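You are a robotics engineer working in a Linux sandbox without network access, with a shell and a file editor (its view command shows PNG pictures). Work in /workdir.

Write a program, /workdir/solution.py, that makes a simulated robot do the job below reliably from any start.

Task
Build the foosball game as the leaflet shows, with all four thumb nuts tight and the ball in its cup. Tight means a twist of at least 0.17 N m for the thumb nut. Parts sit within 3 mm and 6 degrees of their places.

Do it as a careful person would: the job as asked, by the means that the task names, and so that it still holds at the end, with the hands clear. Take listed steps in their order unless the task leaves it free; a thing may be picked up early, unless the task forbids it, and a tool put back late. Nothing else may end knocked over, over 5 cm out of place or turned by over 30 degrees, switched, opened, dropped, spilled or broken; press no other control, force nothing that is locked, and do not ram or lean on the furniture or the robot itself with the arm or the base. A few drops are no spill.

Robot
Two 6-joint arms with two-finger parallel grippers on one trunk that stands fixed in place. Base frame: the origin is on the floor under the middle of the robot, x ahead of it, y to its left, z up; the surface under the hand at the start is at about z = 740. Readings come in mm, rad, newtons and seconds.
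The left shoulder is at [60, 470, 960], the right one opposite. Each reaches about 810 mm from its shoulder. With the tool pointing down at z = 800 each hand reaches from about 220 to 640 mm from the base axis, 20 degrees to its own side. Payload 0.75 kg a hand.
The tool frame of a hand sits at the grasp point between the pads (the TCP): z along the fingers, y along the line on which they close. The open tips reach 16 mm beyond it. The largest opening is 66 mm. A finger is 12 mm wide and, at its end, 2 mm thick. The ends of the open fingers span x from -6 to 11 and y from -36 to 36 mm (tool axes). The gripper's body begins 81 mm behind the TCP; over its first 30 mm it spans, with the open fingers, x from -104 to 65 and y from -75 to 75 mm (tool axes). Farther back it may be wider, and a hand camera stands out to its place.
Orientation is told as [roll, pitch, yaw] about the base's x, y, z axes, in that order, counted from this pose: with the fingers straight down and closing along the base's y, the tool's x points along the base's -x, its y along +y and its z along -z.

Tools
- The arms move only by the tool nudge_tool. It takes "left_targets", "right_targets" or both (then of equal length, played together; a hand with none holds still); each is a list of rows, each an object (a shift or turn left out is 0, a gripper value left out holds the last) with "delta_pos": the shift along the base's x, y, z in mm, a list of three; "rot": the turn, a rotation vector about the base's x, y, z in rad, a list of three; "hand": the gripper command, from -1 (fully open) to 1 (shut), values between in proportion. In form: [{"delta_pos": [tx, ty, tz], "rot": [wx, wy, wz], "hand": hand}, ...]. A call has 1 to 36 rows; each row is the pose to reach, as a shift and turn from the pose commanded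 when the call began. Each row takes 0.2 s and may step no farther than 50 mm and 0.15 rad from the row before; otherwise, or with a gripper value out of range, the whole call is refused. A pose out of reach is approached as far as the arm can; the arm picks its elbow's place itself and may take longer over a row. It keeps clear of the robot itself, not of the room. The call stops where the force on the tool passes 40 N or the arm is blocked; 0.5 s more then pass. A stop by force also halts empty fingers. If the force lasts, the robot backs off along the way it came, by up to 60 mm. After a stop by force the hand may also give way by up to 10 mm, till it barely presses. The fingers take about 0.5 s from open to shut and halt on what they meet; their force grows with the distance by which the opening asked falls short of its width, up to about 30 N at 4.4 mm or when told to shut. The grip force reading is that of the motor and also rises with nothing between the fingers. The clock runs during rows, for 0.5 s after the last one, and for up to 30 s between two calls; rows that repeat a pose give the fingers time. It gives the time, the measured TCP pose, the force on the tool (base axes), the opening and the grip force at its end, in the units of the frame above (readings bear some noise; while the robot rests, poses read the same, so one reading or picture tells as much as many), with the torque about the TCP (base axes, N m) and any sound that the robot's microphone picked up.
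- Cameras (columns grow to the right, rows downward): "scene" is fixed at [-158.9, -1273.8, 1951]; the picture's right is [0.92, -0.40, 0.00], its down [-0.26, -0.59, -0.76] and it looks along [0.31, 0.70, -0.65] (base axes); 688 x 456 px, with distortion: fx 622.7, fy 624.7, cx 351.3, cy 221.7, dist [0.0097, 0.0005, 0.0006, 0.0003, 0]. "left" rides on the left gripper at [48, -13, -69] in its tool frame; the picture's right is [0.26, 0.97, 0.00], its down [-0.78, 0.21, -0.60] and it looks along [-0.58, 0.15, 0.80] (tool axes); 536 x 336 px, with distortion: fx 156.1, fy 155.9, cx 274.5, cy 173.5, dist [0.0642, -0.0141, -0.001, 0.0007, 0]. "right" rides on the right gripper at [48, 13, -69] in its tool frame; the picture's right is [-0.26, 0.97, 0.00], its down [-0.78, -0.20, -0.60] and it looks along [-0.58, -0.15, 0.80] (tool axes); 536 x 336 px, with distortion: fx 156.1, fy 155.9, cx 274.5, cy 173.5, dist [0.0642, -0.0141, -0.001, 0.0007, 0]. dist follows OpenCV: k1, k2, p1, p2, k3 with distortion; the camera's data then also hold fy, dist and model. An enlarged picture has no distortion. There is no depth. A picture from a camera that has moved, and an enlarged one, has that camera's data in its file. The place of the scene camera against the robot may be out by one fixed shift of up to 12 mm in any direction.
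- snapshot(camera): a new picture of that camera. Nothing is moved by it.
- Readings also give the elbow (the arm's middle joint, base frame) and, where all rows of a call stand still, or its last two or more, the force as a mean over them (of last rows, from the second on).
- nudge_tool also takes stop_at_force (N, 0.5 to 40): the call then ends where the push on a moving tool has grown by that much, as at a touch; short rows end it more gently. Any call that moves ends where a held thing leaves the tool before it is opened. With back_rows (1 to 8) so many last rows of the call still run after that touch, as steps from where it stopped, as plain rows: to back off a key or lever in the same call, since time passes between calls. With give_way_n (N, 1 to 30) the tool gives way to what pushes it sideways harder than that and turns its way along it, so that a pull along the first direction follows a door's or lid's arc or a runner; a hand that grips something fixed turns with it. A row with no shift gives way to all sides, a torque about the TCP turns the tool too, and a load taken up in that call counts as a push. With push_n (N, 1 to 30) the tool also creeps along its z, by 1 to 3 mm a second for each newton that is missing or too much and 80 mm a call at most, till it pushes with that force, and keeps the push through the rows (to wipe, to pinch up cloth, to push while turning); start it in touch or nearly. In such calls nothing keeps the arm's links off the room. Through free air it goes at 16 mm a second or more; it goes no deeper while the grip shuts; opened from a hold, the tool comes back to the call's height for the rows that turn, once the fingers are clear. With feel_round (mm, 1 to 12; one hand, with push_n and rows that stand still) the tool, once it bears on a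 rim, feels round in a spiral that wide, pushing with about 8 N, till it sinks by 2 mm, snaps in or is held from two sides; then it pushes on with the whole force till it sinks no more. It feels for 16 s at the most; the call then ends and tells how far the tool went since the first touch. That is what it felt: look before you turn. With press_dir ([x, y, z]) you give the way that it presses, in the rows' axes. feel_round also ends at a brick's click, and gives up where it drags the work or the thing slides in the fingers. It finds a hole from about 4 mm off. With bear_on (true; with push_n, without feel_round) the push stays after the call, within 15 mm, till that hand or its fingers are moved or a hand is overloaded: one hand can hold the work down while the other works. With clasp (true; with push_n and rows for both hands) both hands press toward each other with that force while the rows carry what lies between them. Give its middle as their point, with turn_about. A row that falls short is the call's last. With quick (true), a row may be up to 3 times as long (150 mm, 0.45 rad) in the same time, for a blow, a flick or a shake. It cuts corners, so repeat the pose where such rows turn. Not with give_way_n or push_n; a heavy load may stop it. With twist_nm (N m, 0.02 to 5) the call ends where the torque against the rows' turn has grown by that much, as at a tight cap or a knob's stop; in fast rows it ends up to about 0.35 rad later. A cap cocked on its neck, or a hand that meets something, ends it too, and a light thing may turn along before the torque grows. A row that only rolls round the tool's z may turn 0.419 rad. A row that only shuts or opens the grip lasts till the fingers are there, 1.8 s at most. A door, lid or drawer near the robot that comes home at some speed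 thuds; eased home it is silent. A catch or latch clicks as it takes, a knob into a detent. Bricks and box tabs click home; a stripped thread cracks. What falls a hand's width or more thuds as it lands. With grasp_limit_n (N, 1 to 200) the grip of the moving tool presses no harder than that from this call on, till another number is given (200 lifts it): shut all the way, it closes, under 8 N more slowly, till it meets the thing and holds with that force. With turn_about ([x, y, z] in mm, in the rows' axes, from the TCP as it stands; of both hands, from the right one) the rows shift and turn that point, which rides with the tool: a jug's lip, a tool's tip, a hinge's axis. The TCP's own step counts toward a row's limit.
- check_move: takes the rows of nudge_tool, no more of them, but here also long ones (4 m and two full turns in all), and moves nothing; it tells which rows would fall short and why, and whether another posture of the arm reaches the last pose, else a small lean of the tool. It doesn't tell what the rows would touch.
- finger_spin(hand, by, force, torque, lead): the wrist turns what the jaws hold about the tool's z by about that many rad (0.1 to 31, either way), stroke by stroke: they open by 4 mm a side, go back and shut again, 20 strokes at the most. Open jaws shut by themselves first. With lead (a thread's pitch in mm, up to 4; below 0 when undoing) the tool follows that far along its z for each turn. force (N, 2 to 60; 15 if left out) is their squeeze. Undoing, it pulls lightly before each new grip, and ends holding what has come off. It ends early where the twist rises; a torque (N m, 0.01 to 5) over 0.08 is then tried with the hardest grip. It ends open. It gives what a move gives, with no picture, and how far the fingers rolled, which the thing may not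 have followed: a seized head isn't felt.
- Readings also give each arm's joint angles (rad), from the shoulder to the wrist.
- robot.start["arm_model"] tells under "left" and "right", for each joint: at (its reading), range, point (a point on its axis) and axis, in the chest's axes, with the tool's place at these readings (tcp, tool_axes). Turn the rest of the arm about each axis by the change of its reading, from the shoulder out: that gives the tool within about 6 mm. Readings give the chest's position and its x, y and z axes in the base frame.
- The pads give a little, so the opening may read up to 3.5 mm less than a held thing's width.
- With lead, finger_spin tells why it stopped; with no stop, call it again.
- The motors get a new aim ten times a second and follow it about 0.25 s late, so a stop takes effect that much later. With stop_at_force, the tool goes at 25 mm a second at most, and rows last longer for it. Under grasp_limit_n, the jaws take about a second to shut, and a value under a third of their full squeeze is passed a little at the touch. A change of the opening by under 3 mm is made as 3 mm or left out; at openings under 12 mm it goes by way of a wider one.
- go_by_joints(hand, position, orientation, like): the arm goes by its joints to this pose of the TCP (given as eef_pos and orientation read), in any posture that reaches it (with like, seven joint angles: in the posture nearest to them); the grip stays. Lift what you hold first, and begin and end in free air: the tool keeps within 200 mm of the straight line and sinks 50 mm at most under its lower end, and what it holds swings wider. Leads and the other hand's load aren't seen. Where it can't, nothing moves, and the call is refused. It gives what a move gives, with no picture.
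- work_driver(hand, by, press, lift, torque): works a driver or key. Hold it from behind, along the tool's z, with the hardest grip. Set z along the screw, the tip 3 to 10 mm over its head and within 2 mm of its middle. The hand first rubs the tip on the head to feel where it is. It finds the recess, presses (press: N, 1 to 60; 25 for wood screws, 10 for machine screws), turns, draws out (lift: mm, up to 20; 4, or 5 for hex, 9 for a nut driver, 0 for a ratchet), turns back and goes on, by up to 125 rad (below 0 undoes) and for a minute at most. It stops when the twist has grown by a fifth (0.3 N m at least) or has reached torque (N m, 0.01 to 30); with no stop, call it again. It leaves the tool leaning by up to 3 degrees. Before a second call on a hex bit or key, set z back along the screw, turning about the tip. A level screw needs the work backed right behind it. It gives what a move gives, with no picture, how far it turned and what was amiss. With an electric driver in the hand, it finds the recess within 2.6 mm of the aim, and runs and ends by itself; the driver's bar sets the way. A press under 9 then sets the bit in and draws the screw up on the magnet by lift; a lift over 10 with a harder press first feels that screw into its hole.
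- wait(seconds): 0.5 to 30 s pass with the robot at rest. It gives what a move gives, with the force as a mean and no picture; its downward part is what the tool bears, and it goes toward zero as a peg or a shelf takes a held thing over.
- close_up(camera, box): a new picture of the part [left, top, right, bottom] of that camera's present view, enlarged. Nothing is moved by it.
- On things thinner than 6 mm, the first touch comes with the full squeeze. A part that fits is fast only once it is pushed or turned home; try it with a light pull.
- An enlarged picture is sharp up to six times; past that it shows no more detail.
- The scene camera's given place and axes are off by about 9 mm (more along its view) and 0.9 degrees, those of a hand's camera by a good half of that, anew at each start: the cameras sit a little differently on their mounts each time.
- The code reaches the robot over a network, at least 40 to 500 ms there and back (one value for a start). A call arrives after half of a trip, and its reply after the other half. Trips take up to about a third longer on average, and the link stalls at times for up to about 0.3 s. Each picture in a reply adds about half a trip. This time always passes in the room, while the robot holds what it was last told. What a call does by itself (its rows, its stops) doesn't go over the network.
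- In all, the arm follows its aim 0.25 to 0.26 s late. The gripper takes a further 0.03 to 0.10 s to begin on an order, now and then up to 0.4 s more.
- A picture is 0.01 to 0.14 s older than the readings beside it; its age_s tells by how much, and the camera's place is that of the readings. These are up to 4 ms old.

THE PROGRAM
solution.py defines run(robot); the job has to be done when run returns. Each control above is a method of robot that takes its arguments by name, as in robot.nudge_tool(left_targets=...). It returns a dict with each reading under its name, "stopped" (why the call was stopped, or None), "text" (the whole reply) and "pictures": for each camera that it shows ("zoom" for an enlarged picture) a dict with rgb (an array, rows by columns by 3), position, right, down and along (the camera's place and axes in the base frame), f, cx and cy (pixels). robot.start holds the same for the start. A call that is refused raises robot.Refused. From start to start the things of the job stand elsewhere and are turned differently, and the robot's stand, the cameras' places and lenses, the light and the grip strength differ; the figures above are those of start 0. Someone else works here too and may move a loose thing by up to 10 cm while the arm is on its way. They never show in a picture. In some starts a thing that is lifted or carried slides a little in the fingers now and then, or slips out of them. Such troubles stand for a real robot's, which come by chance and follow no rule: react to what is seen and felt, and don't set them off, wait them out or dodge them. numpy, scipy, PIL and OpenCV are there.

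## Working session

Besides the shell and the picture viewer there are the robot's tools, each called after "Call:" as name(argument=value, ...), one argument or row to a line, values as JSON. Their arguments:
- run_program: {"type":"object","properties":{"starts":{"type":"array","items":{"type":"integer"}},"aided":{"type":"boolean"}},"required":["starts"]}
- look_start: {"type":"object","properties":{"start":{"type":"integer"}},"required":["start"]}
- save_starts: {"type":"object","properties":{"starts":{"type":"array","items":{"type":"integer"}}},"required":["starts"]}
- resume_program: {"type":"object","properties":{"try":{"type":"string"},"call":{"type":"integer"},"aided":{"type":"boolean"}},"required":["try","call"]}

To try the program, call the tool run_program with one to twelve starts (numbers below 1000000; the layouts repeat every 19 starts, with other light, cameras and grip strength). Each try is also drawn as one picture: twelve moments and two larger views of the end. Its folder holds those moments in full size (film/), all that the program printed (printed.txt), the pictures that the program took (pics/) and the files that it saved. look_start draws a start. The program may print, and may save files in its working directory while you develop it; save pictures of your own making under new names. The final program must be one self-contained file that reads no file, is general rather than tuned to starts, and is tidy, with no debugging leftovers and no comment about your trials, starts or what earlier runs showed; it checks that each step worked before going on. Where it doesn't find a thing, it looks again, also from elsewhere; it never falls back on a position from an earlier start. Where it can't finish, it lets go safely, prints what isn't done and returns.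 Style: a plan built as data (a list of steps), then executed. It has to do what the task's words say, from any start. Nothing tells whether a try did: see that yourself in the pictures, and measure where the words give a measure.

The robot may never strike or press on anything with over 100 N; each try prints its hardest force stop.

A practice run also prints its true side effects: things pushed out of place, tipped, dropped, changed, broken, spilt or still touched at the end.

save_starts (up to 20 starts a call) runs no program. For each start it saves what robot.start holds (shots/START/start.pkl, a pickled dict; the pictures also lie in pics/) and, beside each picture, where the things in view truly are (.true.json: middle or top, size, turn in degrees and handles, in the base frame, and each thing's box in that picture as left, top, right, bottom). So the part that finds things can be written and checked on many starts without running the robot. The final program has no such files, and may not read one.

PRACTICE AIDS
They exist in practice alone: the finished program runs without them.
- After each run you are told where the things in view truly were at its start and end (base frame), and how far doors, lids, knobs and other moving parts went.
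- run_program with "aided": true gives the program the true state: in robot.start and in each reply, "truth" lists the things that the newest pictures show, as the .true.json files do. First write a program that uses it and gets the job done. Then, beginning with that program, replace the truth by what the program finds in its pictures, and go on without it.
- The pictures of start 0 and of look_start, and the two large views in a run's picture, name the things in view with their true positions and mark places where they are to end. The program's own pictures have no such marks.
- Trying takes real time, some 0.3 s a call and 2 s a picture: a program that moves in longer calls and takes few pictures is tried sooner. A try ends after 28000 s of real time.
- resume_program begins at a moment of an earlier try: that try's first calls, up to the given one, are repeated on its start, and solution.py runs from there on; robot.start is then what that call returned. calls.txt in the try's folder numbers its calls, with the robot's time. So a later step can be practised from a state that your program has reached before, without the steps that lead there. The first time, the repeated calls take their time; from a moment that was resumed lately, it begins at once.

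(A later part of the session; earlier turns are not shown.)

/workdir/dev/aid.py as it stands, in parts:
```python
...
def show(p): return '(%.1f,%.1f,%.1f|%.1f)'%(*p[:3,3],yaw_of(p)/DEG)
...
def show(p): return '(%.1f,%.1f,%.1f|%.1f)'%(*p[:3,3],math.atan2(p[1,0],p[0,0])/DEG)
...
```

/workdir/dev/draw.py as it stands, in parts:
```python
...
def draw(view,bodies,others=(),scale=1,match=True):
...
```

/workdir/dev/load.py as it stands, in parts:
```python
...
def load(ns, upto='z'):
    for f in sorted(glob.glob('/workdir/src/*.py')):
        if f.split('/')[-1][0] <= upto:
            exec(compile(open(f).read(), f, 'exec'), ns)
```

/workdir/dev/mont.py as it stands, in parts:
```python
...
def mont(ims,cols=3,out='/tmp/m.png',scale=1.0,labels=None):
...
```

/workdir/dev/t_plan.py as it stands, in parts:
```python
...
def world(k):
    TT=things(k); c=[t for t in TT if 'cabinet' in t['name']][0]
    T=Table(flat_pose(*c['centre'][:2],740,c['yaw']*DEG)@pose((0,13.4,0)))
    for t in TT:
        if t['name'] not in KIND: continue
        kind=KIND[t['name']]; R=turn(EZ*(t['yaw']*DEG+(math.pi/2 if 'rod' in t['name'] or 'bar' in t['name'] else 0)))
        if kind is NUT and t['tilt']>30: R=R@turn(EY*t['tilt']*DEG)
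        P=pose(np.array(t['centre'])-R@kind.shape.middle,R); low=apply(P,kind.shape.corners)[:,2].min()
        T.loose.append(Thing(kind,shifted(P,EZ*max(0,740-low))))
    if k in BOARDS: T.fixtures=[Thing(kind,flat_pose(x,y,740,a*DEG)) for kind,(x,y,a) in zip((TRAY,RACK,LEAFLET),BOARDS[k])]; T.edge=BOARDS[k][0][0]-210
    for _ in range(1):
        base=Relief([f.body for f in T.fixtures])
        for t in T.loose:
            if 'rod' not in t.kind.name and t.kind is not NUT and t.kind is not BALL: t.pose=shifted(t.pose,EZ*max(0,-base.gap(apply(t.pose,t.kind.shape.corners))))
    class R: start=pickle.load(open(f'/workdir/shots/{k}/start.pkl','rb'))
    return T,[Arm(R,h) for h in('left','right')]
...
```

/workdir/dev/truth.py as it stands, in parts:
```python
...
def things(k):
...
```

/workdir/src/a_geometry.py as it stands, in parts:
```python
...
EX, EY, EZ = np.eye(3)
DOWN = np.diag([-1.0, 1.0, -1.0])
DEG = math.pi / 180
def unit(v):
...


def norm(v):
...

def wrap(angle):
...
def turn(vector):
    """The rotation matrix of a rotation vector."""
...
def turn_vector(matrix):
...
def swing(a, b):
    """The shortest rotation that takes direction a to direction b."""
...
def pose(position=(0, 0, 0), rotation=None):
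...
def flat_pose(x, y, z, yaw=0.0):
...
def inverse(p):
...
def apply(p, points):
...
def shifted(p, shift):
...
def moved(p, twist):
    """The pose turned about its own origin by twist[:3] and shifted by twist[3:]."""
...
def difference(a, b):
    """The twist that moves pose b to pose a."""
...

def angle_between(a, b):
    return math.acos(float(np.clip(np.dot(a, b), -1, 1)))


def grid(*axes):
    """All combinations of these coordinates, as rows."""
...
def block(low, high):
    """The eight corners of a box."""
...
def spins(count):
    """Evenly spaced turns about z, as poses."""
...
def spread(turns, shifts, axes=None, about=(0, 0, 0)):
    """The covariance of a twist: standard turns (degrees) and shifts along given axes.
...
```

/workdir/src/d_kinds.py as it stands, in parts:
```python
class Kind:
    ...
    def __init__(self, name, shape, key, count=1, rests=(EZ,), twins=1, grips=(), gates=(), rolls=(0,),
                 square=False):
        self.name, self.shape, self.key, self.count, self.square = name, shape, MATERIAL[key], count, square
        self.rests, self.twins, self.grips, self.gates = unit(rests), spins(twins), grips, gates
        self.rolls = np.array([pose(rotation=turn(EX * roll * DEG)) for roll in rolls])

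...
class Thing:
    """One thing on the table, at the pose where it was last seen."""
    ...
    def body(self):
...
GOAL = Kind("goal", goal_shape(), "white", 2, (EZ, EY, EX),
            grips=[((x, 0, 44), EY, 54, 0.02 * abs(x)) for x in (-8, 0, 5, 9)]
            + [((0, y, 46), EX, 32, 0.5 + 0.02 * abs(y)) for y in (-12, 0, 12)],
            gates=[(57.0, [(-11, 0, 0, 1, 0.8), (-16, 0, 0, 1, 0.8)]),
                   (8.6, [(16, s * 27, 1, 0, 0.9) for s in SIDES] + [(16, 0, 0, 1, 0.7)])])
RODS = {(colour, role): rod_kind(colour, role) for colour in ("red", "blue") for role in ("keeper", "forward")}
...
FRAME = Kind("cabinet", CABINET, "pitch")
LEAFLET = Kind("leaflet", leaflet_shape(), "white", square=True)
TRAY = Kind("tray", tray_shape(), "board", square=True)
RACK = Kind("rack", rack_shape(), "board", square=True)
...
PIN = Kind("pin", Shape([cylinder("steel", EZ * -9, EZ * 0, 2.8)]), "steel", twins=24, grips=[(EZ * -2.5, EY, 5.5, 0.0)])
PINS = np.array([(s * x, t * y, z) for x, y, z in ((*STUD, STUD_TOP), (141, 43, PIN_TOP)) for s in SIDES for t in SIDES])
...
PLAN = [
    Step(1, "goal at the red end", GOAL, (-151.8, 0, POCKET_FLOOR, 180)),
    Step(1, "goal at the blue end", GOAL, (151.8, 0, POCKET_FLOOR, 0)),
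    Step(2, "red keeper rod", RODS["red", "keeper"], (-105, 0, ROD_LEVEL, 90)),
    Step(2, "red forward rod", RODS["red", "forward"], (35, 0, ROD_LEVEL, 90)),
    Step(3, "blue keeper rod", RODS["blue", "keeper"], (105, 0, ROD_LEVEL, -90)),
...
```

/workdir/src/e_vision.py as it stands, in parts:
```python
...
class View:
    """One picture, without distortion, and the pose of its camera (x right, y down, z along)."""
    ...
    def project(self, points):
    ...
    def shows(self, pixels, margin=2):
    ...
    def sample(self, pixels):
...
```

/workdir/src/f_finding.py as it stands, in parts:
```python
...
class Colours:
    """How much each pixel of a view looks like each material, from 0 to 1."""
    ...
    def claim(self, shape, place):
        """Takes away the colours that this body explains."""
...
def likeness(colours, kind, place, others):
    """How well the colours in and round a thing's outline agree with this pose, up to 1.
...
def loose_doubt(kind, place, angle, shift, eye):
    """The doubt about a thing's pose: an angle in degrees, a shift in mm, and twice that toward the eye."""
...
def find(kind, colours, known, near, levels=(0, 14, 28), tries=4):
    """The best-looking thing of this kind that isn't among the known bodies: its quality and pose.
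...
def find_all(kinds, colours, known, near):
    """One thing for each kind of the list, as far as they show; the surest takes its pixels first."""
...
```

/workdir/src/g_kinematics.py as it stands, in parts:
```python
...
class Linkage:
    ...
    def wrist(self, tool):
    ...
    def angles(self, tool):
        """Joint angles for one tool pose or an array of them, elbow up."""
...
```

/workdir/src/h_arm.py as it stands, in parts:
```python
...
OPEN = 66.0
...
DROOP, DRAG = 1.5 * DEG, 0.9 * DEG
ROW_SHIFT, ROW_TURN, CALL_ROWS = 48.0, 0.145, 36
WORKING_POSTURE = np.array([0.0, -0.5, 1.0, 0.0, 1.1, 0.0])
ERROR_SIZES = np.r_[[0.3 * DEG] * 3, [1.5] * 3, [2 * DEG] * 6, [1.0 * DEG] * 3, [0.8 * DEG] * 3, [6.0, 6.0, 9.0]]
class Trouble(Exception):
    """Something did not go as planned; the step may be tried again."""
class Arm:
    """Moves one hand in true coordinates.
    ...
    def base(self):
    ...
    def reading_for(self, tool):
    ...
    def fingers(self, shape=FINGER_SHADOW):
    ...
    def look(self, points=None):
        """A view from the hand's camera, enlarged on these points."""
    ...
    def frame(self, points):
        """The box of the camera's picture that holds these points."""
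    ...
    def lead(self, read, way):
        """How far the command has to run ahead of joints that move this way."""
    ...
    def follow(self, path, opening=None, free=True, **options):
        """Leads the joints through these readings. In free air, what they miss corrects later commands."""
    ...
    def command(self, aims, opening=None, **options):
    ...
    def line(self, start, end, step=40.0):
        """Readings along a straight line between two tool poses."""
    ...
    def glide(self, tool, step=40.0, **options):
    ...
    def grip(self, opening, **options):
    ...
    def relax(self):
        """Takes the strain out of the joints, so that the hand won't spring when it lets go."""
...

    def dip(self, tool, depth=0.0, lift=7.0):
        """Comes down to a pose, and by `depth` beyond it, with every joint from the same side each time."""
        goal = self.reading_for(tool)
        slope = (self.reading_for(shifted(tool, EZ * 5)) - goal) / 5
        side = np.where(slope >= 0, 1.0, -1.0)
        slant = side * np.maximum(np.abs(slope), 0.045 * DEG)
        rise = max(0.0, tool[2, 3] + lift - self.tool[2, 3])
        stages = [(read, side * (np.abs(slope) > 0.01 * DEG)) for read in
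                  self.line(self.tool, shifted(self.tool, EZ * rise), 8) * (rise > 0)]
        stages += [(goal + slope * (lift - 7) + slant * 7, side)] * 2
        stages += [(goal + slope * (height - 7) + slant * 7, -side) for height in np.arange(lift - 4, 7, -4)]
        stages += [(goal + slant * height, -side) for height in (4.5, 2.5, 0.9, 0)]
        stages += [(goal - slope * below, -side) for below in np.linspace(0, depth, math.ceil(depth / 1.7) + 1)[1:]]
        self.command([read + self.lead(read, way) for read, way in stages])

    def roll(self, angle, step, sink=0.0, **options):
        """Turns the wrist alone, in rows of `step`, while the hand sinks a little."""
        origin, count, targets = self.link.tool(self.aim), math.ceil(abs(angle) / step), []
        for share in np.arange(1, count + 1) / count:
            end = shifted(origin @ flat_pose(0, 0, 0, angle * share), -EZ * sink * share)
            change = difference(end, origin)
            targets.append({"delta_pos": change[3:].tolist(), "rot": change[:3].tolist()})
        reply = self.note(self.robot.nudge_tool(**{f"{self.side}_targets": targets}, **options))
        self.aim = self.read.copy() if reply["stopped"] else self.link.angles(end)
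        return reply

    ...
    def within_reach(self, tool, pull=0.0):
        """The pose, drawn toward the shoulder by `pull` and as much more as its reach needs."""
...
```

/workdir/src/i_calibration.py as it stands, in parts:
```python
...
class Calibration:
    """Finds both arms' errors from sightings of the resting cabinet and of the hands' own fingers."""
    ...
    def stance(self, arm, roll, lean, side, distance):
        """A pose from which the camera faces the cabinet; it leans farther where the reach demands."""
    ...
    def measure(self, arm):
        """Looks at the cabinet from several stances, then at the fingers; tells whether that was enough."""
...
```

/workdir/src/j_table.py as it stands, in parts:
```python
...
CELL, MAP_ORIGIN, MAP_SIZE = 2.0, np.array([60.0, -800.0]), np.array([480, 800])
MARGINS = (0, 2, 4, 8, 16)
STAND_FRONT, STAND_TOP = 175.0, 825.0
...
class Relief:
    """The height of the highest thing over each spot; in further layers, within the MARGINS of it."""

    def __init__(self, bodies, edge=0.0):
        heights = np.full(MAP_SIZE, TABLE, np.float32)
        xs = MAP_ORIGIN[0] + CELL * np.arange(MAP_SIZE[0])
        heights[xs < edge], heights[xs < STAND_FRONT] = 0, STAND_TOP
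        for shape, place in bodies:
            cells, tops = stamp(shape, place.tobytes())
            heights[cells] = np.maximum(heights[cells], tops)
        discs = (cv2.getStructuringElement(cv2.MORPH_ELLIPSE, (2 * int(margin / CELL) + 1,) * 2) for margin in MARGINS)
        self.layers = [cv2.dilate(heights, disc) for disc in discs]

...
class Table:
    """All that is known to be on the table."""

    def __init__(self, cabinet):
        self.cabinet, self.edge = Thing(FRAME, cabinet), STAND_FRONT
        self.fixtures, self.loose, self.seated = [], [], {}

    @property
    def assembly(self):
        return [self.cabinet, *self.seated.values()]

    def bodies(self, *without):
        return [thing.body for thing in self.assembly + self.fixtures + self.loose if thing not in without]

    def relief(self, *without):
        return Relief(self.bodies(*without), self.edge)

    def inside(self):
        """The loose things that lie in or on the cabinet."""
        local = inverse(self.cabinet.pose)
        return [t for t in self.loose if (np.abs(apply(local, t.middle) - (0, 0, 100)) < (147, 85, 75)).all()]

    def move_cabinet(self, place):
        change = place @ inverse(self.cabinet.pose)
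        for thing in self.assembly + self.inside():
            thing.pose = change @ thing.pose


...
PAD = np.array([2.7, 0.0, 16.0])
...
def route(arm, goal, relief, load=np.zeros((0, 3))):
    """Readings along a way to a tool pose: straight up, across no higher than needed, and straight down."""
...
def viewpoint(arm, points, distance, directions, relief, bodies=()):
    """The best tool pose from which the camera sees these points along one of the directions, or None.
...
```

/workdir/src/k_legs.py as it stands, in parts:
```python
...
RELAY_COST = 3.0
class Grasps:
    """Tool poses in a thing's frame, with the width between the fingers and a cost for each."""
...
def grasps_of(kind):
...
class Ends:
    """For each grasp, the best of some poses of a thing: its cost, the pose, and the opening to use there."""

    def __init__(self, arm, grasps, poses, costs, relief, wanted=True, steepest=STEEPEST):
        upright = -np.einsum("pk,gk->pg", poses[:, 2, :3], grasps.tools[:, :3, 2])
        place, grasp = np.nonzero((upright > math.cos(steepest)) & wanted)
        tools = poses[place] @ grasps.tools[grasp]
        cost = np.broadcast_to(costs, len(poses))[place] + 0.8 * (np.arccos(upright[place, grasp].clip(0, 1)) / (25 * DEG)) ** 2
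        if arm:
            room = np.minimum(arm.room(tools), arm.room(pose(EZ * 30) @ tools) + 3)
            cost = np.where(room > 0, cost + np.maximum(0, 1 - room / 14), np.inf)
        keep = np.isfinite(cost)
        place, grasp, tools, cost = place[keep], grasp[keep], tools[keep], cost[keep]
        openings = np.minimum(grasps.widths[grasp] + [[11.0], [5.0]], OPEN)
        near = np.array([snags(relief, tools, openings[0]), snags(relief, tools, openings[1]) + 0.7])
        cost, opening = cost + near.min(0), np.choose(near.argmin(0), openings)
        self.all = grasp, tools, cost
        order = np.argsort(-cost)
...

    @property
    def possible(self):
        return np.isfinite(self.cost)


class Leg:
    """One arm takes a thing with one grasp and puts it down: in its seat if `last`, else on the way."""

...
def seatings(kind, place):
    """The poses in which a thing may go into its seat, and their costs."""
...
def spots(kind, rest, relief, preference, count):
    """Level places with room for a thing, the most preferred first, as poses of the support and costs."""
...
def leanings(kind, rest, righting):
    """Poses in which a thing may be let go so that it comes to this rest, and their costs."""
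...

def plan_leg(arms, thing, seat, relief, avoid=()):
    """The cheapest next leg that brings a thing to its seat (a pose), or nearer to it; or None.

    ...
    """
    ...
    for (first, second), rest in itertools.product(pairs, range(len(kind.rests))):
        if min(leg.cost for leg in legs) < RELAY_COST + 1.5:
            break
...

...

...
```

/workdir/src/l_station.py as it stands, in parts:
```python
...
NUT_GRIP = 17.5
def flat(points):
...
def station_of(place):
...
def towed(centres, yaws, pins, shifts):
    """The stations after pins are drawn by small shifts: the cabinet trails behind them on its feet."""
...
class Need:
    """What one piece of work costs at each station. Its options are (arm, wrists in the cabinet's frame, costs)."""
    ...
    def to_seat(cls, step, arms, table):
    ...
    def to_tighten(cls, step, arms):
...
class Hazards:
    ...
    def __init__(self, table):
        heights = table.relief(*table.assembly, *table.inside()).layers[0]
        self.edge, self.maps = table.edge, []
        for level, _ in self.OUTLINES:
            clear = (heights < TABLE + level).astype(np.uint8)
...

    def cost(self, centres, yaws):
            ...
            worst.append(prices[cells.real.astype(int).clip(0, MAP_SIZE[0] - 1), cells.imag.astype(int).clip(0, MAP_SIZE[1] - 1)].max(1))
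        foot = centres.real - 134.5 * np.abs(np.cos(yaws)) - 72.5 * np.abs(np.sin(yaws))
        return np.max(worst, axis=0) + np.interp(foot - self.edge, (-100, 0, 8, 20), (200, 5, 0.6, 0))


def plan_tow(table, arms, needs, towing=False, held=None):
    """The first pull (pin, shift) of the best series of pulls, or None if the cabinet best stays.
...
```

```bash
cd /workdir && python3 - <<'E'
import re
def sub(f,a,b):
    s=open('src/'+f).read(); assert s.count(a)==1,(f,a,s.count(a)); open('src/'+f,'w').write(s.replace(a,b))
s=open('src/h_arm.py').read()
i=s.index('    def dip(self'); j=s.index('    def roll(self')
s=s[:i]+'''    def slope(self, tool, way):
        """How the readings change for each mm that the hand goes this way from a pose."""
        return (self.reading_for(tool) - self.reading_for(shifted(tool, -5 * way))) / 5

    def dip(self, tool, way=-EZ):
        """Backs off and comes to a pose along `way`, with every joint from the same side each time.

        Friction then repeats itself, so what one dip misses corrects the next.
        """
        goal, slope = self.reading_for(tool), self.slope(tool, way)
        side = np.where(slope > -0.01 * DEG, 1.0, -1.0)
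        slant = side * np.maximum(np.abs(slope), 0.045 * DEG)
        back = DIP + (self.tool[:3, 3] - tool[:3, 3]) @ way
        stages = [(read, -side * (np.abs(slope) > 0.01 * DEG))
                  for read in self.line(self.tool, shifted(self.tool, -way * back), 8) * int(back > 0)]
        stages += [(goal - slant * DIP, -side)] * 2 + [(goal - slant * left, side) for left in (4.5, 2.5, 0.9, 0)]
        self.command([read + self.lead(read, ways) for read, ways in stages])
        self.aim += 0.7 * np.clip(self.read - goal, -0.5 * DEG, 0.5 * DEG)

    def sink(self, depth, way=-EZ, step=1.7):
        """Goes on after a dip, or with a negative depth comes back, without looking at the readings."""
        origin = self.link.tool(self.aim)
        way = way @ self.base[:3, :3]
        depths = np.linspace(0, depth, math.ceil(abs(depth) / step) + 1)[1:]
        self.command([self.link.angles(shifted(origin, way * d)) for d in depths])

'''+s[j:]
s=s.replace("ROW_SHIFT, ROW_TURN, CALL_ROWS = 48.0, 0.145, 36","ROW_SHIFT, ROW_TURN, CALL_ROWS = 48.0, 0.145, 36\nDIP = 7.0")
open('src/h_arm.py','w').write(s)

sub('j_table.py','''    def __init__(self, bodies, edge=0.0):
        heights = np.full(MAP_SIZE, TABLE, np.float32)
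        xs = MAP_ORIGIN[0] + CELL * np.arange(MAP_SIZE[0])
        heights[xs < edge], heights[xs < STAND_FRONT] = 0, STAND_TOP
''','''    def __init__(self, bodies, edge=(0.0, 0.0)):
        heights = np.full(MAP_SIZE, TABLE, np.float32)
        xs, ys = (low + CELL * np.arange(size) for low, size in zip(MAP_ORIGIN, MAP_SIZE))
        heights[xs[:, None] < edge[0] + edge[1] * ys] = 0
        heights[xs < STAND_FRONT] = STAND_TOP
''')
sub('j_table.py','''    """All that is known to be on the table."""

    def __init__(self, cabinet):
        self.cabinet, self.edge = Thing(FRAME, cabinet), STAND_FRONT
''','''    """All that is known to be on the table, and its near edge: x at y = 0, and its slope."""

    def __init__(self, cabinet):
        self.cabinet, self.edge = Thing(FRAME, cabinet), (STAND_FRONT, 0.0)
''')
sub('l_station.py','''        heights = table.relief(*table.assembly, *table.inside()).layers[0]
        self.edge, self.maps = table.edge, []
''','''        heights = table.relief(*table.assembly, *table.loose).layers[0]
        parts = Relief([thing.body for thing in table.loose if thing not in table.inside()]).layers[MARGINS.index(16)]
        heights[parts > Relief([]).layers[MARGINS.index(16)]] = np.inf
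        self.edge, self.maps = table.edge, []
''')
sub('l_station.py','''        foot = centres.real - 134.5 * np.abs(np.cos(yaws)) - 72.5 * np.abs(np.sin(yaws))
        return np.max(worst, axis=0) + np.interp(foot - self.edge, (-100, 0, 8, 20), (200, 5, 0.6, 0))
''','''        feet = centres[:, None] + turns * flat(block((-134.5, -72.5), (134.5, 72.5)))
        inset = (feet.real - self.edge[0] - self.edge[1] * feet.imag).min(1)
        return np.max(worst, axis=0) + np.interp(inset, (-100, 0, 8, 20), (200, 5, 0.6, 0))
''')
sub('a_geometry.py','''def angle_between''','''def levelled(p, height=None):
    """The pose with its z upright; its x keeps its heading."""
    return flat_pose(*p[:2, 3], p[2, 3] if height is None else height, math.atan2(p[1, 0], p[0, 0]))


def angle_between''')
sub('d_kinds.py','''    @property
    def middle(self):
        return apply(self.pose, self.kind.shape.middle)
''','''    @property
    def middle(self):
        return apply(self.pose, self.kind.shape.middle)

    def corners(self, margin=0.0):
        return apply(self.pose, block(self.kind.shape.low - margin, self.kind.shape.high + margin))
''')
E
sed -i 's/T.edge=BOARDS\[k\]\[0\]\[0\]-210/T.edge=(BOARDS[k][0][0]-210,0)/' dev/t_plan.py
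cat > src/m_scout.py <<'E'


# ---------------------------------------------------------------- getting about and looking

PARKING = np.array([250.0, 520.0, 1020.0])
OVERVIEWS = ((500, 0), (500, 200), (500, -200), (620, 0), (380, 0))
TILES = (((-20, 0), (-20, 180), (-20, 330), (-20, 480)),
         ((-170, 130), (130, 130), (130, 360), (-170, 360), (-20, 630)))
ALL_LEVELS = (0, 14, 28, 55, 85)


def patch_at(point, half_x, half_y):
    return np.asarray(point, float) + block((-half_x, -half_y, 0), (half_x, half_y, 0))


def near_edge(views, table):
    """The table's edge toward the robot: the innermost long straight edge before all that stands on it."""
    feet = np.vstack([thing.corners() for thing in [table.cabinet] + table.fixtures])
    ys = table.cabinet.pose[1, 3] + np.arange(-440, 441, 20)
    lines = grid(np.arange(STAND_FRONT - 30, 480, 3), np.arange(-0.14, 0.141, 0.014))
    lines = lines[(feet[:, 0] - lines[:, :1] - lines[:, 1:] * feet[:, 1]).min(1) > 14]
    if not len(lines):
        return feet[:, 0].min(), 0.0
    points = np.stack(np.broadcast_arrays(lines[:, :1] + lines[:, 1:] * ys, ys, TABLE), -1)
    steps, counts = 0.0, 6.0
    for view in views:
        before, after = (view.project(points + EX * side)[0] for side in (-6, 6))
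        seen = view.shows(before) & view.shows(after)
        steps = steps + (np.tanh((view.sample(after) - view.sample(before)) / 0.3) * seen[..., None]).sum(1)
        counts = counts + seen.sum(1)
    scores = np.linalg.norm(steps, axis=1) / counts
    middles = lines @ (1, ys.mean())
    inner = middles[scores >= max(0.6 * scores.max(), min(0.25, scores.max()))].max()
    best = np.argmax(scores * (np.abs(middles - inner) < 14))
    record("edge", None, line=lines[best], score=scores[best], top=scores.max())
    return tuple(lines[best]) if scores[best] > 0.2 else (feet[:, 0].min(), 0.0)


def mesh_of(view, place, side):
    """How much fine pattern a view shows on the wide face of a goal at x = 16 * side."""
    face = grid([15.0 * side], np.arange(-18, 18, 0.4), np.arange(12, 34, 0.4))
    shown = view.sample(view.project(apply(place, face))[0].reshape(90, -1, 2))[..., 2]
    return float(np.median(np.abs(cv2.GaussianBlur(shown, (0, 0), 1.0) - cv2.GaussianBlur(shown, (0, 0), 4.0))))


class Scout:
    """Moves the arms through free air, and keeps the list of what is on the table true by looking."""

    def __init__(self, robot):
        self.arms = [Arm(robot, side) for side in ("left", "right")]
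        self.table, self.parked = Table(flat_pose(*OVERVIEWS[0], TABLE)), set()

    def park(self, arm):
        if arm not in self.parked:
            arm.follow(route(arm, pose(PARKING * (1, arm.sign, 1), DOWN), self.table.relief()))
            self.parked.add(arm)

    def go(self, arm, goal, load=None, opening=None):
        """Brings a hand to a pose over all that stands about, once the other hand is out of the way."""
        self.park(self.arms[1 - self.arms.index(arm)])
        self.parked.discard(arm)
        bulk = () if load is None else [apply(load.hold, load.thing.kind.bulk)]
        arm.follow(route(arm, goal, self.table.relief(load and load.thing), *bulk), opening)

    def face(self, points, distance, arms=None, directions=None, without=()):
        """Turns a camera on these points, from above unless directions are given; tells whose it is, or None."""
        target, relief = points.mean(0), self.table.relief()
        for arm in arms or sorted(self.arms, key=lambda a: norm(a.link.shoulder - target) + 80 * (a in self.parked)):
            outward = unit((target - arm.link.shoulder) * (1, 1, 0))
            slants = [outward * math.sin(angle * DEG) - EZ * math.cos(angle * DEG) for angle in range(0, 60, 11)]
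            tool = viewpoint(arm, points, distance, slants if directions is None else directions, relief,
                             self.table.bodies(*without) if without else ())
            if tool is not None:
                self.go(arm, tool, opening=OPEN)
                return arm
        return None

    # The cabinet.

    def spot_cabinet(self):
        """Finds the cabinet without knowing where it is."""
        for x, y in [self.table.cabinet.pose[:2, 3], *OVERVIEWS]:
            area = patch_at((x, y, TABLE + 30), 220, 220)
            arm = self.face(area, 400)
            if arm:
                view = arm.look(area)
                quality, place = find(FRAME, [Colours(view)], [], (area.mean(0), 400), (0,))
                record("spot", view, [(CABINET, place)] * (place is not None), quality=quality)
                if quality > 0.42:
                    return self.table.move_cabinet(levelled(place, TABLE))
        raise Trouble("the cabinet is not to be seen")

    def sight_cabinet(self, arm, views, shift=3.0, load=None):
        """The cabinet's pose as this hand sees it; it may have moved by about `shift`."""
        table = self.table
        doubt = arm.doubt(table.cabinet.pose[:3, 3]) + spread((0, 0, shift / 2.5), (shift, shift, 0))
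        found = fit(views, CABINET, table.cabinet.pose, doubt, table.bodies(table.cabinet))
        record("cabinet", views, [(CABINET, found.pose)], share=found.share, count=found.count)
        if found.share < 0.42 or found.count < 30:
            raise Trouble("the cabinet is not where it was")
        table.move_cabinet(levelled(found.pose, TABLE))
        return found.pose

    def locate_cabinet(self):
        """Looks at the cabinet from above, and for it if it has been moved."""
        for shift in (8.0, 15.0):
            arm = self.face(self.table.cabinet.corners(), 290)
            try:
                if arm:
                    return self.sight_cabinet(arm, [arm.look(self.table.cabinet.corners(15))], shift)
            except Trouble:
                pass
            self.spot_cabinet()
        raise Trouble("the cabinet is not to be seen")

    def calibrate(self):
        for _ in range(3):
            self.spot_cabinet()
            calibration = Calibration(self.arms, self.table.cabinet.pose)
            for arm in sorted(self.arms, key=lambda a: a in self.parked):
                self.go(arm, calibration.stance(arm, *STANCES[0]))
                if not calibration.measure(arm):
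                    break
            else:
                return self.table.move_cabinet(calibration.cabinet)
        raise Trouble("the cameras could not be calibrated")

    # The loose things.

    def survey(self, kinds):
        """Finds a loose thing of each of these kinds, and all that stands about."""
        table, views, wide = self.table, [], []
        centre = table.cabinet.pose[:3, 3] + EZ * 5
        for tiles in TILES:
            for arm in sorted(self.arms, key=lambda a: a in self.parked):
                for x, y in tiles:
                    area = patch_at(centre + (x, arm.sign * y, 0), 260, 140)
                    if self.face(area, 430, [arm]):
                        views.append(arm.look(area))
                        record("tile", views[-1])
                        if y < 200:
                            wide.append(arm.look())
            quality, leaflet = find(LEAFLET, [Colours(view) for view in wide], [table.cabinet.body], (centre + EX * 300, 330))
            record("found", None, kind=LEAFLET.name, quality=quality, pose=leaflet)
            table.fixtures = [Thing(LEAFLET, leaflet)] if quality > 0.35 else []
            colours = [Colours(view, [thing.body for thing in table.fixtures]) for view in views]
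            for c, thing in itertools.product(colours, table.assembly):
                c.claim(*thing.body)
            table.loose = find_all(kinds, colours, table.bodies(*table.loose), (centre, 700))
            if len(table.loose) == len(kinds):
                break
        for kind in (RACK, TRAY):
            on_it = [t.middle for t in table.loose if (t.kind in RODS.values()) == (kind is RACK)]
            quality, place = find(kind, colours, table.bodies(), (np.median(on_it or [centre], axis=0), 160))
            record("found", None, kind=kind.name, quality=quality, pose=place)
            table.fixtures += [Thing(kind, place)] if quality > 0.25 else []
        table.edge = near_edge(wide, table)

    def refit(self, views, thing, doubt):
        """Fits a thing anew where the views show it well enough; tells how well."""
        found = fit(views, thing.kind.shape, thing.pose, doubt, self.table.bodies(thing))
        record(thing.kind.name, views, [(thing.kind.shape, found.pose)], share=found.share, count=found.count)
        if found.share > 0.5 and found.count > 12:
            thing.pose = found.pose
        return found.share * (found.count > 12)

    def inspect(self, thing):
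        """Takes a near look at a loose thing and its neighbours, and looks for it if it has been moved."""
        table, kind = self.table, thing.kind
        for margin in (35, 150):
            area = thing.corners(margin) * (1, 1, 0) + EZ * thing.middle[2]
            arm = self.face(area, np.clip(110 + 0.7 * kind.shape.reach + 1.3 * margin, 170, 360), without=[thing])
            if not arm:
                continue
            view = arm.look(area)
            for other in table.loose:
                if other is not thing and view.shows(view.project(other.middle)[0], 12):
                    self.refit([view], other, loose_doubt(other.kind, other.pose, 3, 4, view.eye))
            colours = Colours(view, [t.body for t in table.fixtures if t.kind is LEAFLET])
            for other in table.assembly + table.loose:
                if other is not thing and other.kind.key == kind.key:
                    colours.claim(*other.body)
            share = self.refit([view], thing, loose_doubt(kind, thing.pose, 6, 5, view.eye))
            kept = math.sqrt(share * likeness([colours], kind, thing.pose, table.bodies(thing)))
            quality, place = (0, None) if kept > 0.8 else find(
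                kind, [colours], table.bodies(thing), (thing.middle, kind.shape.reach + margin), ALL_LEVELS)
            record("inspect", view, [(kind.shape, place)] * (place is not None), kept=kept, quality=quality)
            if quality > max(kept + 0.03, 0.55):
                thing.pose = place
            if max(kept, quality) > 0.55:
                return self.orient_goal(thing) if kind is GOAL else None
        table.loose.remove(thing)
        raise Trouble(f"the {kind.name} is not where it was")

    def orient_goal(self, goal):
        """From above a goal looks the same both ways round: its wide faces tell which one has the net."""
        meshes = {}
        for side in SIDES:
            face = apply(goal.pose, grid([16.0 * side], (-22, 22), (14, 46)))
            directions = [turn(EZ * aside * DEG) @ goal.pose[:3, :3] @ (-side * math.sin(angle * DEG), 0, -math.cos(angle * DEG))
                          for angle in (42, 32, 55) for aside in (0, -25, 25)]
            arm = self.face(face, 170, directions=directions, without=[goal])
            if arm:
                view = arm.look(goal.corners(12))
                self.refit([view], goal, loose_doubt(GOAL, goal.pose, 2, 2.5, view.eye))
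                meshes[side] = mesh_of(view, goal.pose, side)
                record("mesh", view, [goal.body], side=side, mesh=meshes[side])
        if meshes.get(-1, 0.02) > meshes.get(1, 0.02):
            goal.pose = goal.pose @ spins(2)[1]
E
python3 - <<'E'
def sub(f,a,b):
    s=open('/workdir/src/'+f).read(); assert s.count(a)==1,(f,a,s.count(a)); open('/workdir/src/'+f,'w').write(s.replace(a,b))
sub('d_kinds.py','''        self.rolls = np.array(''','''        self.bulk = grid(*(np.linspace(a, b, int((b - a) / 20) + 2) for a, b in zip(shape.low, shape.high)))
        self.rolls = np.array(''')
E
cat > src/n_hands.py <<'E'


# ---------------------------------------------------------------- taking, seating and screwing

HOVER = 45.0
STROKE, TIGHT = 2.8, 0.26
WRIST_STIFFNESS = 8.0


class Load:
    """A thing in a hand; `hold` is its pose in the tool's frame."""

    def __init__(self, arm, thing, width):
        self.arm, self.thing, self.width = arm, thing, width
        self.hold, self.opening = inverse(arm.tool) @ thing.pose, OPEN

    @property
    def held(self):
        return -4.5 < self.arm.opening - self.width < 2.5 and self.arm.opening > 1.5

    def ends(self, poses, costs, relief):
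        """The best of these poses for the thing as it sits in the fingers."""
        return Ends(self.arm, Grasps([inverse(self.hold)], [self.width], [0]), poses, costs, relief, steepest=55 * DEG)


class Belief:
    """How far a held thing may truly be from where it seems to be: shifts along its x and y, and a turn."""

    def __init__(self):
        self.errors = np.random.default_rng(0).standard_t(4, (2500, 3)) * (0.5, 0.5, 0.25 * DEG)
        self.weights = np.ones(len(self.errors))

    def chances(self, offsets, points):
        gaps = misses(offsets[:, None] + self.errors, points)
        return np.prod([0.5 - 0.5 * np.tanh((gap - point[4]) / 0.4) for gap, point in zip(gaps, points)], axis=0)

    def best(self, points):
        offsets = np.vstack([np.zeros(3), -self.errors[:300]])
        return offsets[np.argmax(self.chances(offsets, points) @ self.weights - 2 * np.abs(offsets) @ (1, 1, 100))]

    def rule_out(self, offset, points):
        self.weights *= 1 - 0.85 * self.chances(offset[None], points)[0]
        self.weights /= self.weights.mean()


def offset_of(place):
    return np.r_[place[:2, 3], math.atan2(place[1, 0], place[0, 0])]


def misses(offsets, points):
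    """By how much the points of a gate are off, in the directions that count, at these offsets."""
    x, y, yaw = np.moveaxis(offsets, -1, 0)
    return [np.hypot(along * (x - yaw * py), across * (y + yaw * px)) for px, py, along, across, _ in points]


def height_of(place, points):
    """How high the highest point of a gate is."""
    return apply(place, [(x, y, 0) for x, y, *_ in points])[:, 2].max()


class Hands(Scout):
    """The things that the hands can do."""

    def __init__(self, robot):
        super().__init__(robot)
        self.load = None

    def close_looks(self, arm, ahead, half):
        """A near view of what lies `ahead` of the fingers, and a wider one."""
        point = arm.tool[:3, 3] + ahead * arm.tool[:3, 2]
        return [arm.look(point + block((-size,) * 3, (size,) * 3) * (1, 1, 0.3)) for size in half]

    def close_in(self, arm, tool, opening, slack):
        """Slides the open fingers to a pose along their length and shuts them."""
        way = tool[:3, 2]
        arm.glide(shifted(tool, -way * 22), 12, opening=opening)
        for _ in range(3):
            arm.dip(shifted(tool, -way * 15), way)
            miss = apply(inverse(tool), apply(arm.tool, PAD)) - PAD + EZ * 15
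            record("close in", None, miss=miss)
            if abs(miss[1]) < slack and abs(miss[0]) < 1.5:
                break
        arm.sink(15 - miss[2], way, 4)
        arm.grip(0)

    def let_go(self, arm, opening):
        arm.relax()
        arm.grip(opening)
        self.load = None
        arm.glide(arm.within_reach(arm.tool @ pose(-EZ * 32)), 8)

    # Taking.

    def take(self, leg):
        arm, thing = leg.arm, leg.thing
        thing.pose = leg.start
        self.go(arm, arm.within_reach(thing.pose @ leg.grasp @ pose(-EZ * HOVER)), opening=OPEN)
        views = self.close_looks(arm, HOVER + 10, (45, 160) if thing.kind.shape.reach > 40 else (40,))
        if self.refit(views, thing, arm.doubt(thing.pose[:3, 3]) + loose_doubt(thing.kind, thing.pose, 3, 2.5, views[0].eye)) < 0.5:
            raise Trouble(f"the {thing.kind.name} is not as it was")
        self.close_in(arm, thing.pose @ leg.grasp, leg.openings[0], (leg.openings[0] - leg.width) / 6)
        self.load = Load(arm, thing, leg.width)
        record("shut", None, opening=arm.opening, miss=difference(arm.tool, thing.pose @ leg.grasp))
        if not self.load.held:
            raise Trouble(f"the fingers did not get the {thing.kind.name}")
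        arm.glide(arm.within_reach(shifted(arm.tool, EZ * 28)), 6)
        self.sight_load(self.close_looks(arm, 12, (35, 160)), 3.0)

    def sight_load(self, views, slide):
        """Sees how the thing sits in the fingers; it may have slid by about `slide`."""
        load = self.load
        thing, tool = load.thing, load.arm.tool
        thing.pose = tool @ load.hold
        for size in (slide, 7.0):
            doubt = spread(np.array([0.7, 2, 0.5]) * size, np.array([1, 0.4, 1]) * size, tool, apply(tool, PAD) - thing.pose[:3, 3])
            if load.held and self.refit(views, thing, doubt) > 0.5:
                load.hold = inverse(tool) @ thing.pose
                return
        raise Trouble(f"the {thing.kind.name} does not sit in the fingers as it should")

    # Putting down.

    def set_down(self, place, opening):
        """Puts the held thing down in a free spot."""
        load = self.load
        arm, tool = load.arm, place @ inverse(load.hold)
        self.go(arm, arm.within_reach(shifted(tool, EZ * 22)), load)
        self.sight_load(self.close_looks(arm, 12, (35, 160)), 1.5)
        arm.glide(shifted(place @ inverse(load.hold), EZ * 13), 8)
        arm.dip(shifted(place @ inverse(load.hold), EZ * 5))
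        arm.sink((arm.tool @ load.hold)[2, 3] - place[2, 3] + 2.0)
        kind, up = load.thing.kind, place[2, :3]
        rest = kind.rests[np.argmax(kind.rests @ up)]
        load.thing.pose = pose(place[:3, 3], swing(place[:3, :3] @ rest, EZ) @ place[:3, :3])
        self.let_go(arm, opening)

    def sight_both(self, slide=0.8):
        """The cabinet's pose and the held thing's, both from the same pictures."""
        arm = self.load.arm
        views = self.close_looks(arm, 16, (38, 160))
        self.sight_load(views, slide)
        return self.sight_cabinet(arm, views)

    def insert(self, step):
        """Brings the held thing over its seat, down through its gates, and lets it go there."""
        load, table = self.load, self.table
        arm, kind = load.arm, load.thing.kind
        top = max([level for level, _ in kind.gates] + [3.0])
        for rise in (20, 10):
            ends = load.ends(*seatings(kind, table.cabinet.pose @ step.release), table.relief(load.thing))
            if not ends.possible[0]:
                raise Trouble(f"the {kind.name} can't be seated as it is held")
            target = inverse(table.cabinet.pose) @ ends.pose[0]
            over = shifted(ends.pose[0], EZ * (top + rise)) @ inverse(load.hold)
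            self.go(arm, arm.within_reach(over), load) if rise == 20 else arm.glide(over, 6)
            cabinet = self.sight_both(2.0)
        seat, belief = levelled(target), Belief()
        for level, points in kind.gates or [(0.0, [(0, 0, 1, 1, 1.5)])]:
            cabinet = self.pass_gate(cabinet, seat, inverse(seat) @ target, level, points, belief)
        self.lower(cabinet @ seat, -2.0 if kind.gates else 0.0)
        self.let_go(arm, ends.opening[0])

    def lower(self, seat, height):
        """Sinks the held thing toward a height over its seat, as long as it follows."""
        arm = self.load.arm
        while True:
            left = (inverse(seat) @ arm.tool @ self.load.hold)[2, 3] - height
            if left < 0.3:
                return
            before = arm.tool[2, 3]
            arm.sink(min(left, 12), step=3)
            if left <= 12 or before - arm.tool[2, 3] < 6:
                return

    def pass_gate(self, cabinet, seat, roll, level, points, belief):
        """Tries the likeliest aims in turn until the held thing sinks below a gate's level."""
        load = self.load
        arm, catch = load.arm, min(point[4] for point in points)

        def now():
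            return inverse(cabinet @ seat) @ arm.tool @ load.hold

        self.lower(cabinet @ seat, level + 10)
        for _ in range(16):
            aim = belief.best(points)
            for _ in range(4):
                arm.dip(cabinet @ seat @ flat_pose(*aim[:2], level + 2.5, aim[2]) @ roll @ inverse(load.hold))
                tried = offset_of(now())
                record("dip", None, aim=aim, tried=tried, height=now()[2, 3] - level)
                if max(misses(tried - aim, points)) < 0.4 * catch:
                    break
            if not level:
                return cabinet
            arm.sink(now()[2, 3] - level + 4.5)
            record("peck", None, height=now()[2, 3] - level, offset=offset_of(now()))
            cabinet = self.sight_both()
            record("seen", None, height=height_of(now(), points) - level, offset=offset_of(now()))
            if height_of(now(), points) < level - 1.6:
                return cabinet
            belief.rule_out(tried, points)
        raise Trouble(f"the {load.thing.kind.name} would not go in")

    def check_seat(self, arm, step, thing):
        """Looks whether a thing that has been let go sits where it should."""
        table, kind = self.table, thing.kind
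        arm.grip(OPEN)
        views = self.close_looks(arm, 45, (45, 160))
        cabinet = self.sight_cabinet(arm, views)
        seat = cabinet @ (step.release if step.screwed else step.seat)
        thing.pose = min(seat @ kind.twins, key=lambda p: norm(turn_vector(inverse(p) @ thing.pose)))
        wanted, rolling = thing.pose, 12 if len(kind.rolls) > 1 else 1.5
        share = self.refit(views, thing, spread((rolling, 1, 1), 2.0, wanted))
        ends = np.outer((-0.5, 0.5), EX * min(2 * kind.shape.high[0], 160))
        miss = (apply(thing.pose, ends) - apply(wanted, ends)) @ wanted[:3, :3]
        record("seated", None, miss=miss.ravel(), share=share)
        thing.pose = table.cabinet.pose @ inverse(cabinet) @ thing.pose
        if share < 0.5 or np.linalg.norm(miss, axis=1).max() > 2.3:
            raise Trouble(f"the {kind.name} is not in its seat")

    # Screwing.

    def grip_nut(self, arm, step, nut):
        """Centres the open fingers round a nut on its stud and shuts them; tells its height over its seat."""
        views = self.close_looks(arm, arm.tool[2, 3] - nut.pose[2, 3] - 8, (30, 120))
        cabinet = self.sight_cabinet(arm, views)
        nut.pose = cabinet @ shifted(step.seat, EZ * (nut.pose[2, 3] - TABLE - RAIL_TOP))
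        share = self.refit(views, nut, spread(0.5, (0.7, 0.7, 1.2)))
        x, y, height = apply(inverse(cabinet @ step.seat), nut.pose[:3, 3])
        if share < 0.5 or math.hypot(x, y) > 2.5:
            raise Trouble("the nut is not on its stud")
        tool = pose(nut.pose[:3, 3] + EZ * NUT_GRIP, swing(arm.tool[:3, 2], -EZ) @ arm.tool[:3, :3])
        nut.pose = self.table.cabinet.pose @ shifted(step.seat, EZ * height)
        if arm.tool[2, 3] > tool[2, 3] + 10:
            arm.glide(shifted(tool, EZ * 8), 8, opening=35)
        for _ in range(3):
            if norm(arm.tool[:2, 3] - tool[:2, 3]) < 0.8 and abs(arm.tool[2, 3] - tool[2, 3]) < 1.2:
                break
            arm.dip(tool)
        arm.grip(0)
        record("nut", None, height=height, miss=difference(arm.tool, tool), opening=arm.opening)
        if not 18 < arm.opening < 26:
            raise Trouble("the fingers did not get the nut")
        return height

    def tighten(self, step):
        """Turns a nut down stroke by stroke, and then slowly until it takes the twist that counts as tight."""
        nut, bound = self.table.seated[step], False
        over = pose(nut.pose[:3, 3] + EZ * (NUT_GRIP + 24), DOWN)
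        arm = max(self.arms, key=lambda a: min(a.link.longest - norm(a.link.wrist(over) - a.link.shoulder), 25) - 5 * (a in self.parked))
        over = over @ flat_pose(0, 0, 0, wrap(-STROKE - arm.reading_for(over)[5]))
        self.go(arm, arm.within_reach(over), opening=OPEN)
        for _ in range(18):
            height = self.grip_nut(arm, step, nut)
            tight = (bound or height < 0.6) and self.wring(arm)
            if not tight:
                reply = arm.roll(STROKE - arm.read[5], 0.4, min(0.9, max(height, 0)), twist_nm=0.14)
                bound = bool(reply["stopped"])
                record("stroke", None, stopped=reply["stopped"], angle=arm.read[5], moment=reply[f"{arm.side}_moment"])
            arm.relax()
            arm.grip(35)
            if tight:
                nut.pose = self.table.cabinet.pose @ step.seat
                return arm.glide(arm.within_reach(shifted(arm.tool, EZ * 25)), 8)
            arm.roll(-STROKE - arm.read[5], 0.4)
        raise Trouble("the nut does not get tight")

    def wring(self, arm):
        """Turns a gripped nut in small steps as long as it resists; tells whether it is tight."""
        slack, twists = arm.aim[5] - arm.read[5], []
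        for count in range(9):
            reply = arm.roll(0.1, 0.05)
            twists.append(reply[f"{arm.side}_moment"][2])
            record("wring", None, twist=twists[-1], lag=(arm.aim[5] - arm.read[5] - slack) * WRIST_STIFFNESS, opening=arm.opening)
            if len(twists) > 1 and min(twists[-2:]) > TIGHT:
                return True
            if count >= 2 and max(twists) < 0.14:
                return False
        return np.median(twists[-4:]) > TIGHT - 0.03

    # Towing.

    def grip_pin(self, pin, shift):
        """Takes hold of a stud or pin so that the hand can draw it by this shift."""
        table, choices = self.table, []
        top = table.cabinet.pose @ pose(PINS[pin])
        for arm in self.arms:
            _, tools, costs = Ends(arm, grasps_of(PIN), top @ PIN.twins, 0.0, table.relief()).all
            room = arm.room(pose((shift.real, shift.imag, 0)) @ tools)
            choices += [(cost, arm, tool) for cost, tool in zip(costs + np.maximum(0, 1.5 - room / 12) + 0.3 * (arm in self.parked), tools)]
        cost, arm, tool = min(choices, key=lambda choice: choice[0], default=(np.inf, None, None))
        if not np.isfinite(cost):
            raise Trouble("no hand can take hold of the cabinet")
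        local = inverse(table.cabinet.pose) @ tool
        self.go(arm, arm.within_reach(tool @ pose(-EZ * HOVER)), opening=30)
        cabinet = self.sight_cabinet(arm, self.close_looks(arm, HOVER + 16, (45, 160)), 5)
        self.close_in(arm, cabinet @ local, 17, 2.0)
        record("pin", None, opening=arm.opening)
        if not 2.5 < arm.opening < 8:
            raise Trouble("the fingers did not get the pin")
        return arm

    def station(self, needs):
        """Draws the cabinet, pull by pull, to where these needs are best met."""
        table, arm, held, lag = self.table, None, None, 8.0
        for count in range(45):
            pull = plan_tow(table, self.arms, needs, count > 0, held)
            if pull is None:
                break
            pin, whole = pull
            heading = np.array([whole.real, whole.imag, 0]) / abs(whole)
            length = min(abs(whole), 30)
            if pin != held or arm.room(shifted(arm.tool, heading * (length + lag))) < 0:
                if arm:
                    self.let_go(arm, 17)
                arm, held = self.grip_pin(pin, whole), pin
                level = arm.tool
            start = pose((*arm.tool[:2, 3], level[2, 3]), level[:3, :3])
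            before = arm.tool[:3, 3]
            arm.glide(arm.within_reach(shifted(start, heading * (length + lag))), 5, free=False)
            gone = arm.tool[:3, 3] - before
            lag = float(np.clip(lag + 0.7 * (length - gone @ heading), 4, 26))
            centre, yaw = towed(*station_of(table.cabinet.pose), flat(PINS[pin]), flat(gone))
            table.move_cabinet(flat_pose(centre[0].real, centre[0].imag, TABLE, yaw[0]))
            record("pull", None, pin=pin, whole=whole, gone=gone, lag=lag, opening=arm.opening)
            if arm.opening < 2.5:
                raise Trouble("the pin slipped out of the fingers")
            self.sight_cabinet(arm, self.close_looks(arm, 30, (200,)), 6)
        if arm:
            self.let_go(arm, 17)
E
cat > src/o_builder.py <<'E'


# ---------------------------------------------------------------- working through the plan

ATTEMPTS = 7


class Builder(Hands):
    """Carries out the steps of the plan, and starts a step afresh where something goes wrong."""

    def __init__(self, robot):
        super().__init__(robot)
        self.done, self.failed_grasps = [], []

    @property
    def waiting(self):
        return [step for step in PLAN if step not in self.done]

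    def needs(self):
        """What each waiting step still asks of the cabinet's station, the most urgent first."""
        return {step: [Need.to_seat(step, self.arms, self.table) for _ in range(step not in self.table.seated)]
                + [Need.to_tighten(step, self.arms) for _ in range(step.screwed)] for step in self.waiting}

    def make_room(self, step):
        needs = self.needs()
        self.station(needs.pop(step) + sum(needs.values(), []))

    def next_step(self):
        """The step of the present stage that is easiest as the cabinet stands."""
        here, needs = station_of(self.table.cabinet.pose), self.needs()
        return min((step for step in needs if step.stage == self.waiting[0].stage),
                   key=lambda step: sum(need.cost(*here)[0] for need in needs[step]))

    def plan(self, step, things):
        table = self.table
        legs = [plan_leg(self.arms, thing, table.cabinet.pose @ step.release, table.relief(thing), self.failed_grasps, relays)
                for relays in (False,) for thing in things]
        if min((leg.cost for leg in legs if leg), default=np.inf) > RELAY_COST + 1.5:
            legs = [plan_leg(self.arms, thing, table.cabinet.pose @ step.release, table.relief(thing), self.failed_grasps)
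                    for thing in things]
        if not any(legs):
            raise Trouble(f"no hand can bring the {step.kind.name} to its seat")
        return min(filter(None, legs), key=lambda leg: leg.cost)

    def fetch(self, step):
        """Brings a thing to the step's seat, by way of other places where no single grasp will do."""
        table = self.table
        if not any(thing.kind is step.kind for thing in table.loose):
            self.survey([s.kind for s in self.waiting if s not in table.seated])
        self.make_room(step)
        for _ in range(4):
            thing = self.plan(step, [t for t in table.loose if t.kind is step.kind]).thing
            self.inspect(thing)
            leg = self.plan(step, [thing])
            record("leg", None, arm=leg.arm.side, cost=leg.cost, last=leg.last, start=leg.start @ leg.grasp, end=leg.end @ leg.grasp)
            self.failed_grasps.append(leg.start @ leg.grasp)
            self.take(leg)
            if leg.last:
                self.insert(step)
                self.check_seat(leg.arm, step, thing)
                table.loose.remove(thing)
                table.seated[step] = thing
                return
            self.set_down(leg.end, leg.openings[1])
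        raise Trouble(f"the {step.kind.name} does not get nearer to its seat")

    def carry_out(self, step):
        if step not in self.table.seated:
            self.fetch(step)
        if step.screwed:
            self.make_room(step)
            self.tighten(step)
        self.done.append(step)
        self.failed_grasps.clear()

    def free_hands(self):
        """Puts down what a hand still holds, opens the hands and lifts them clear."""
        load = self.load
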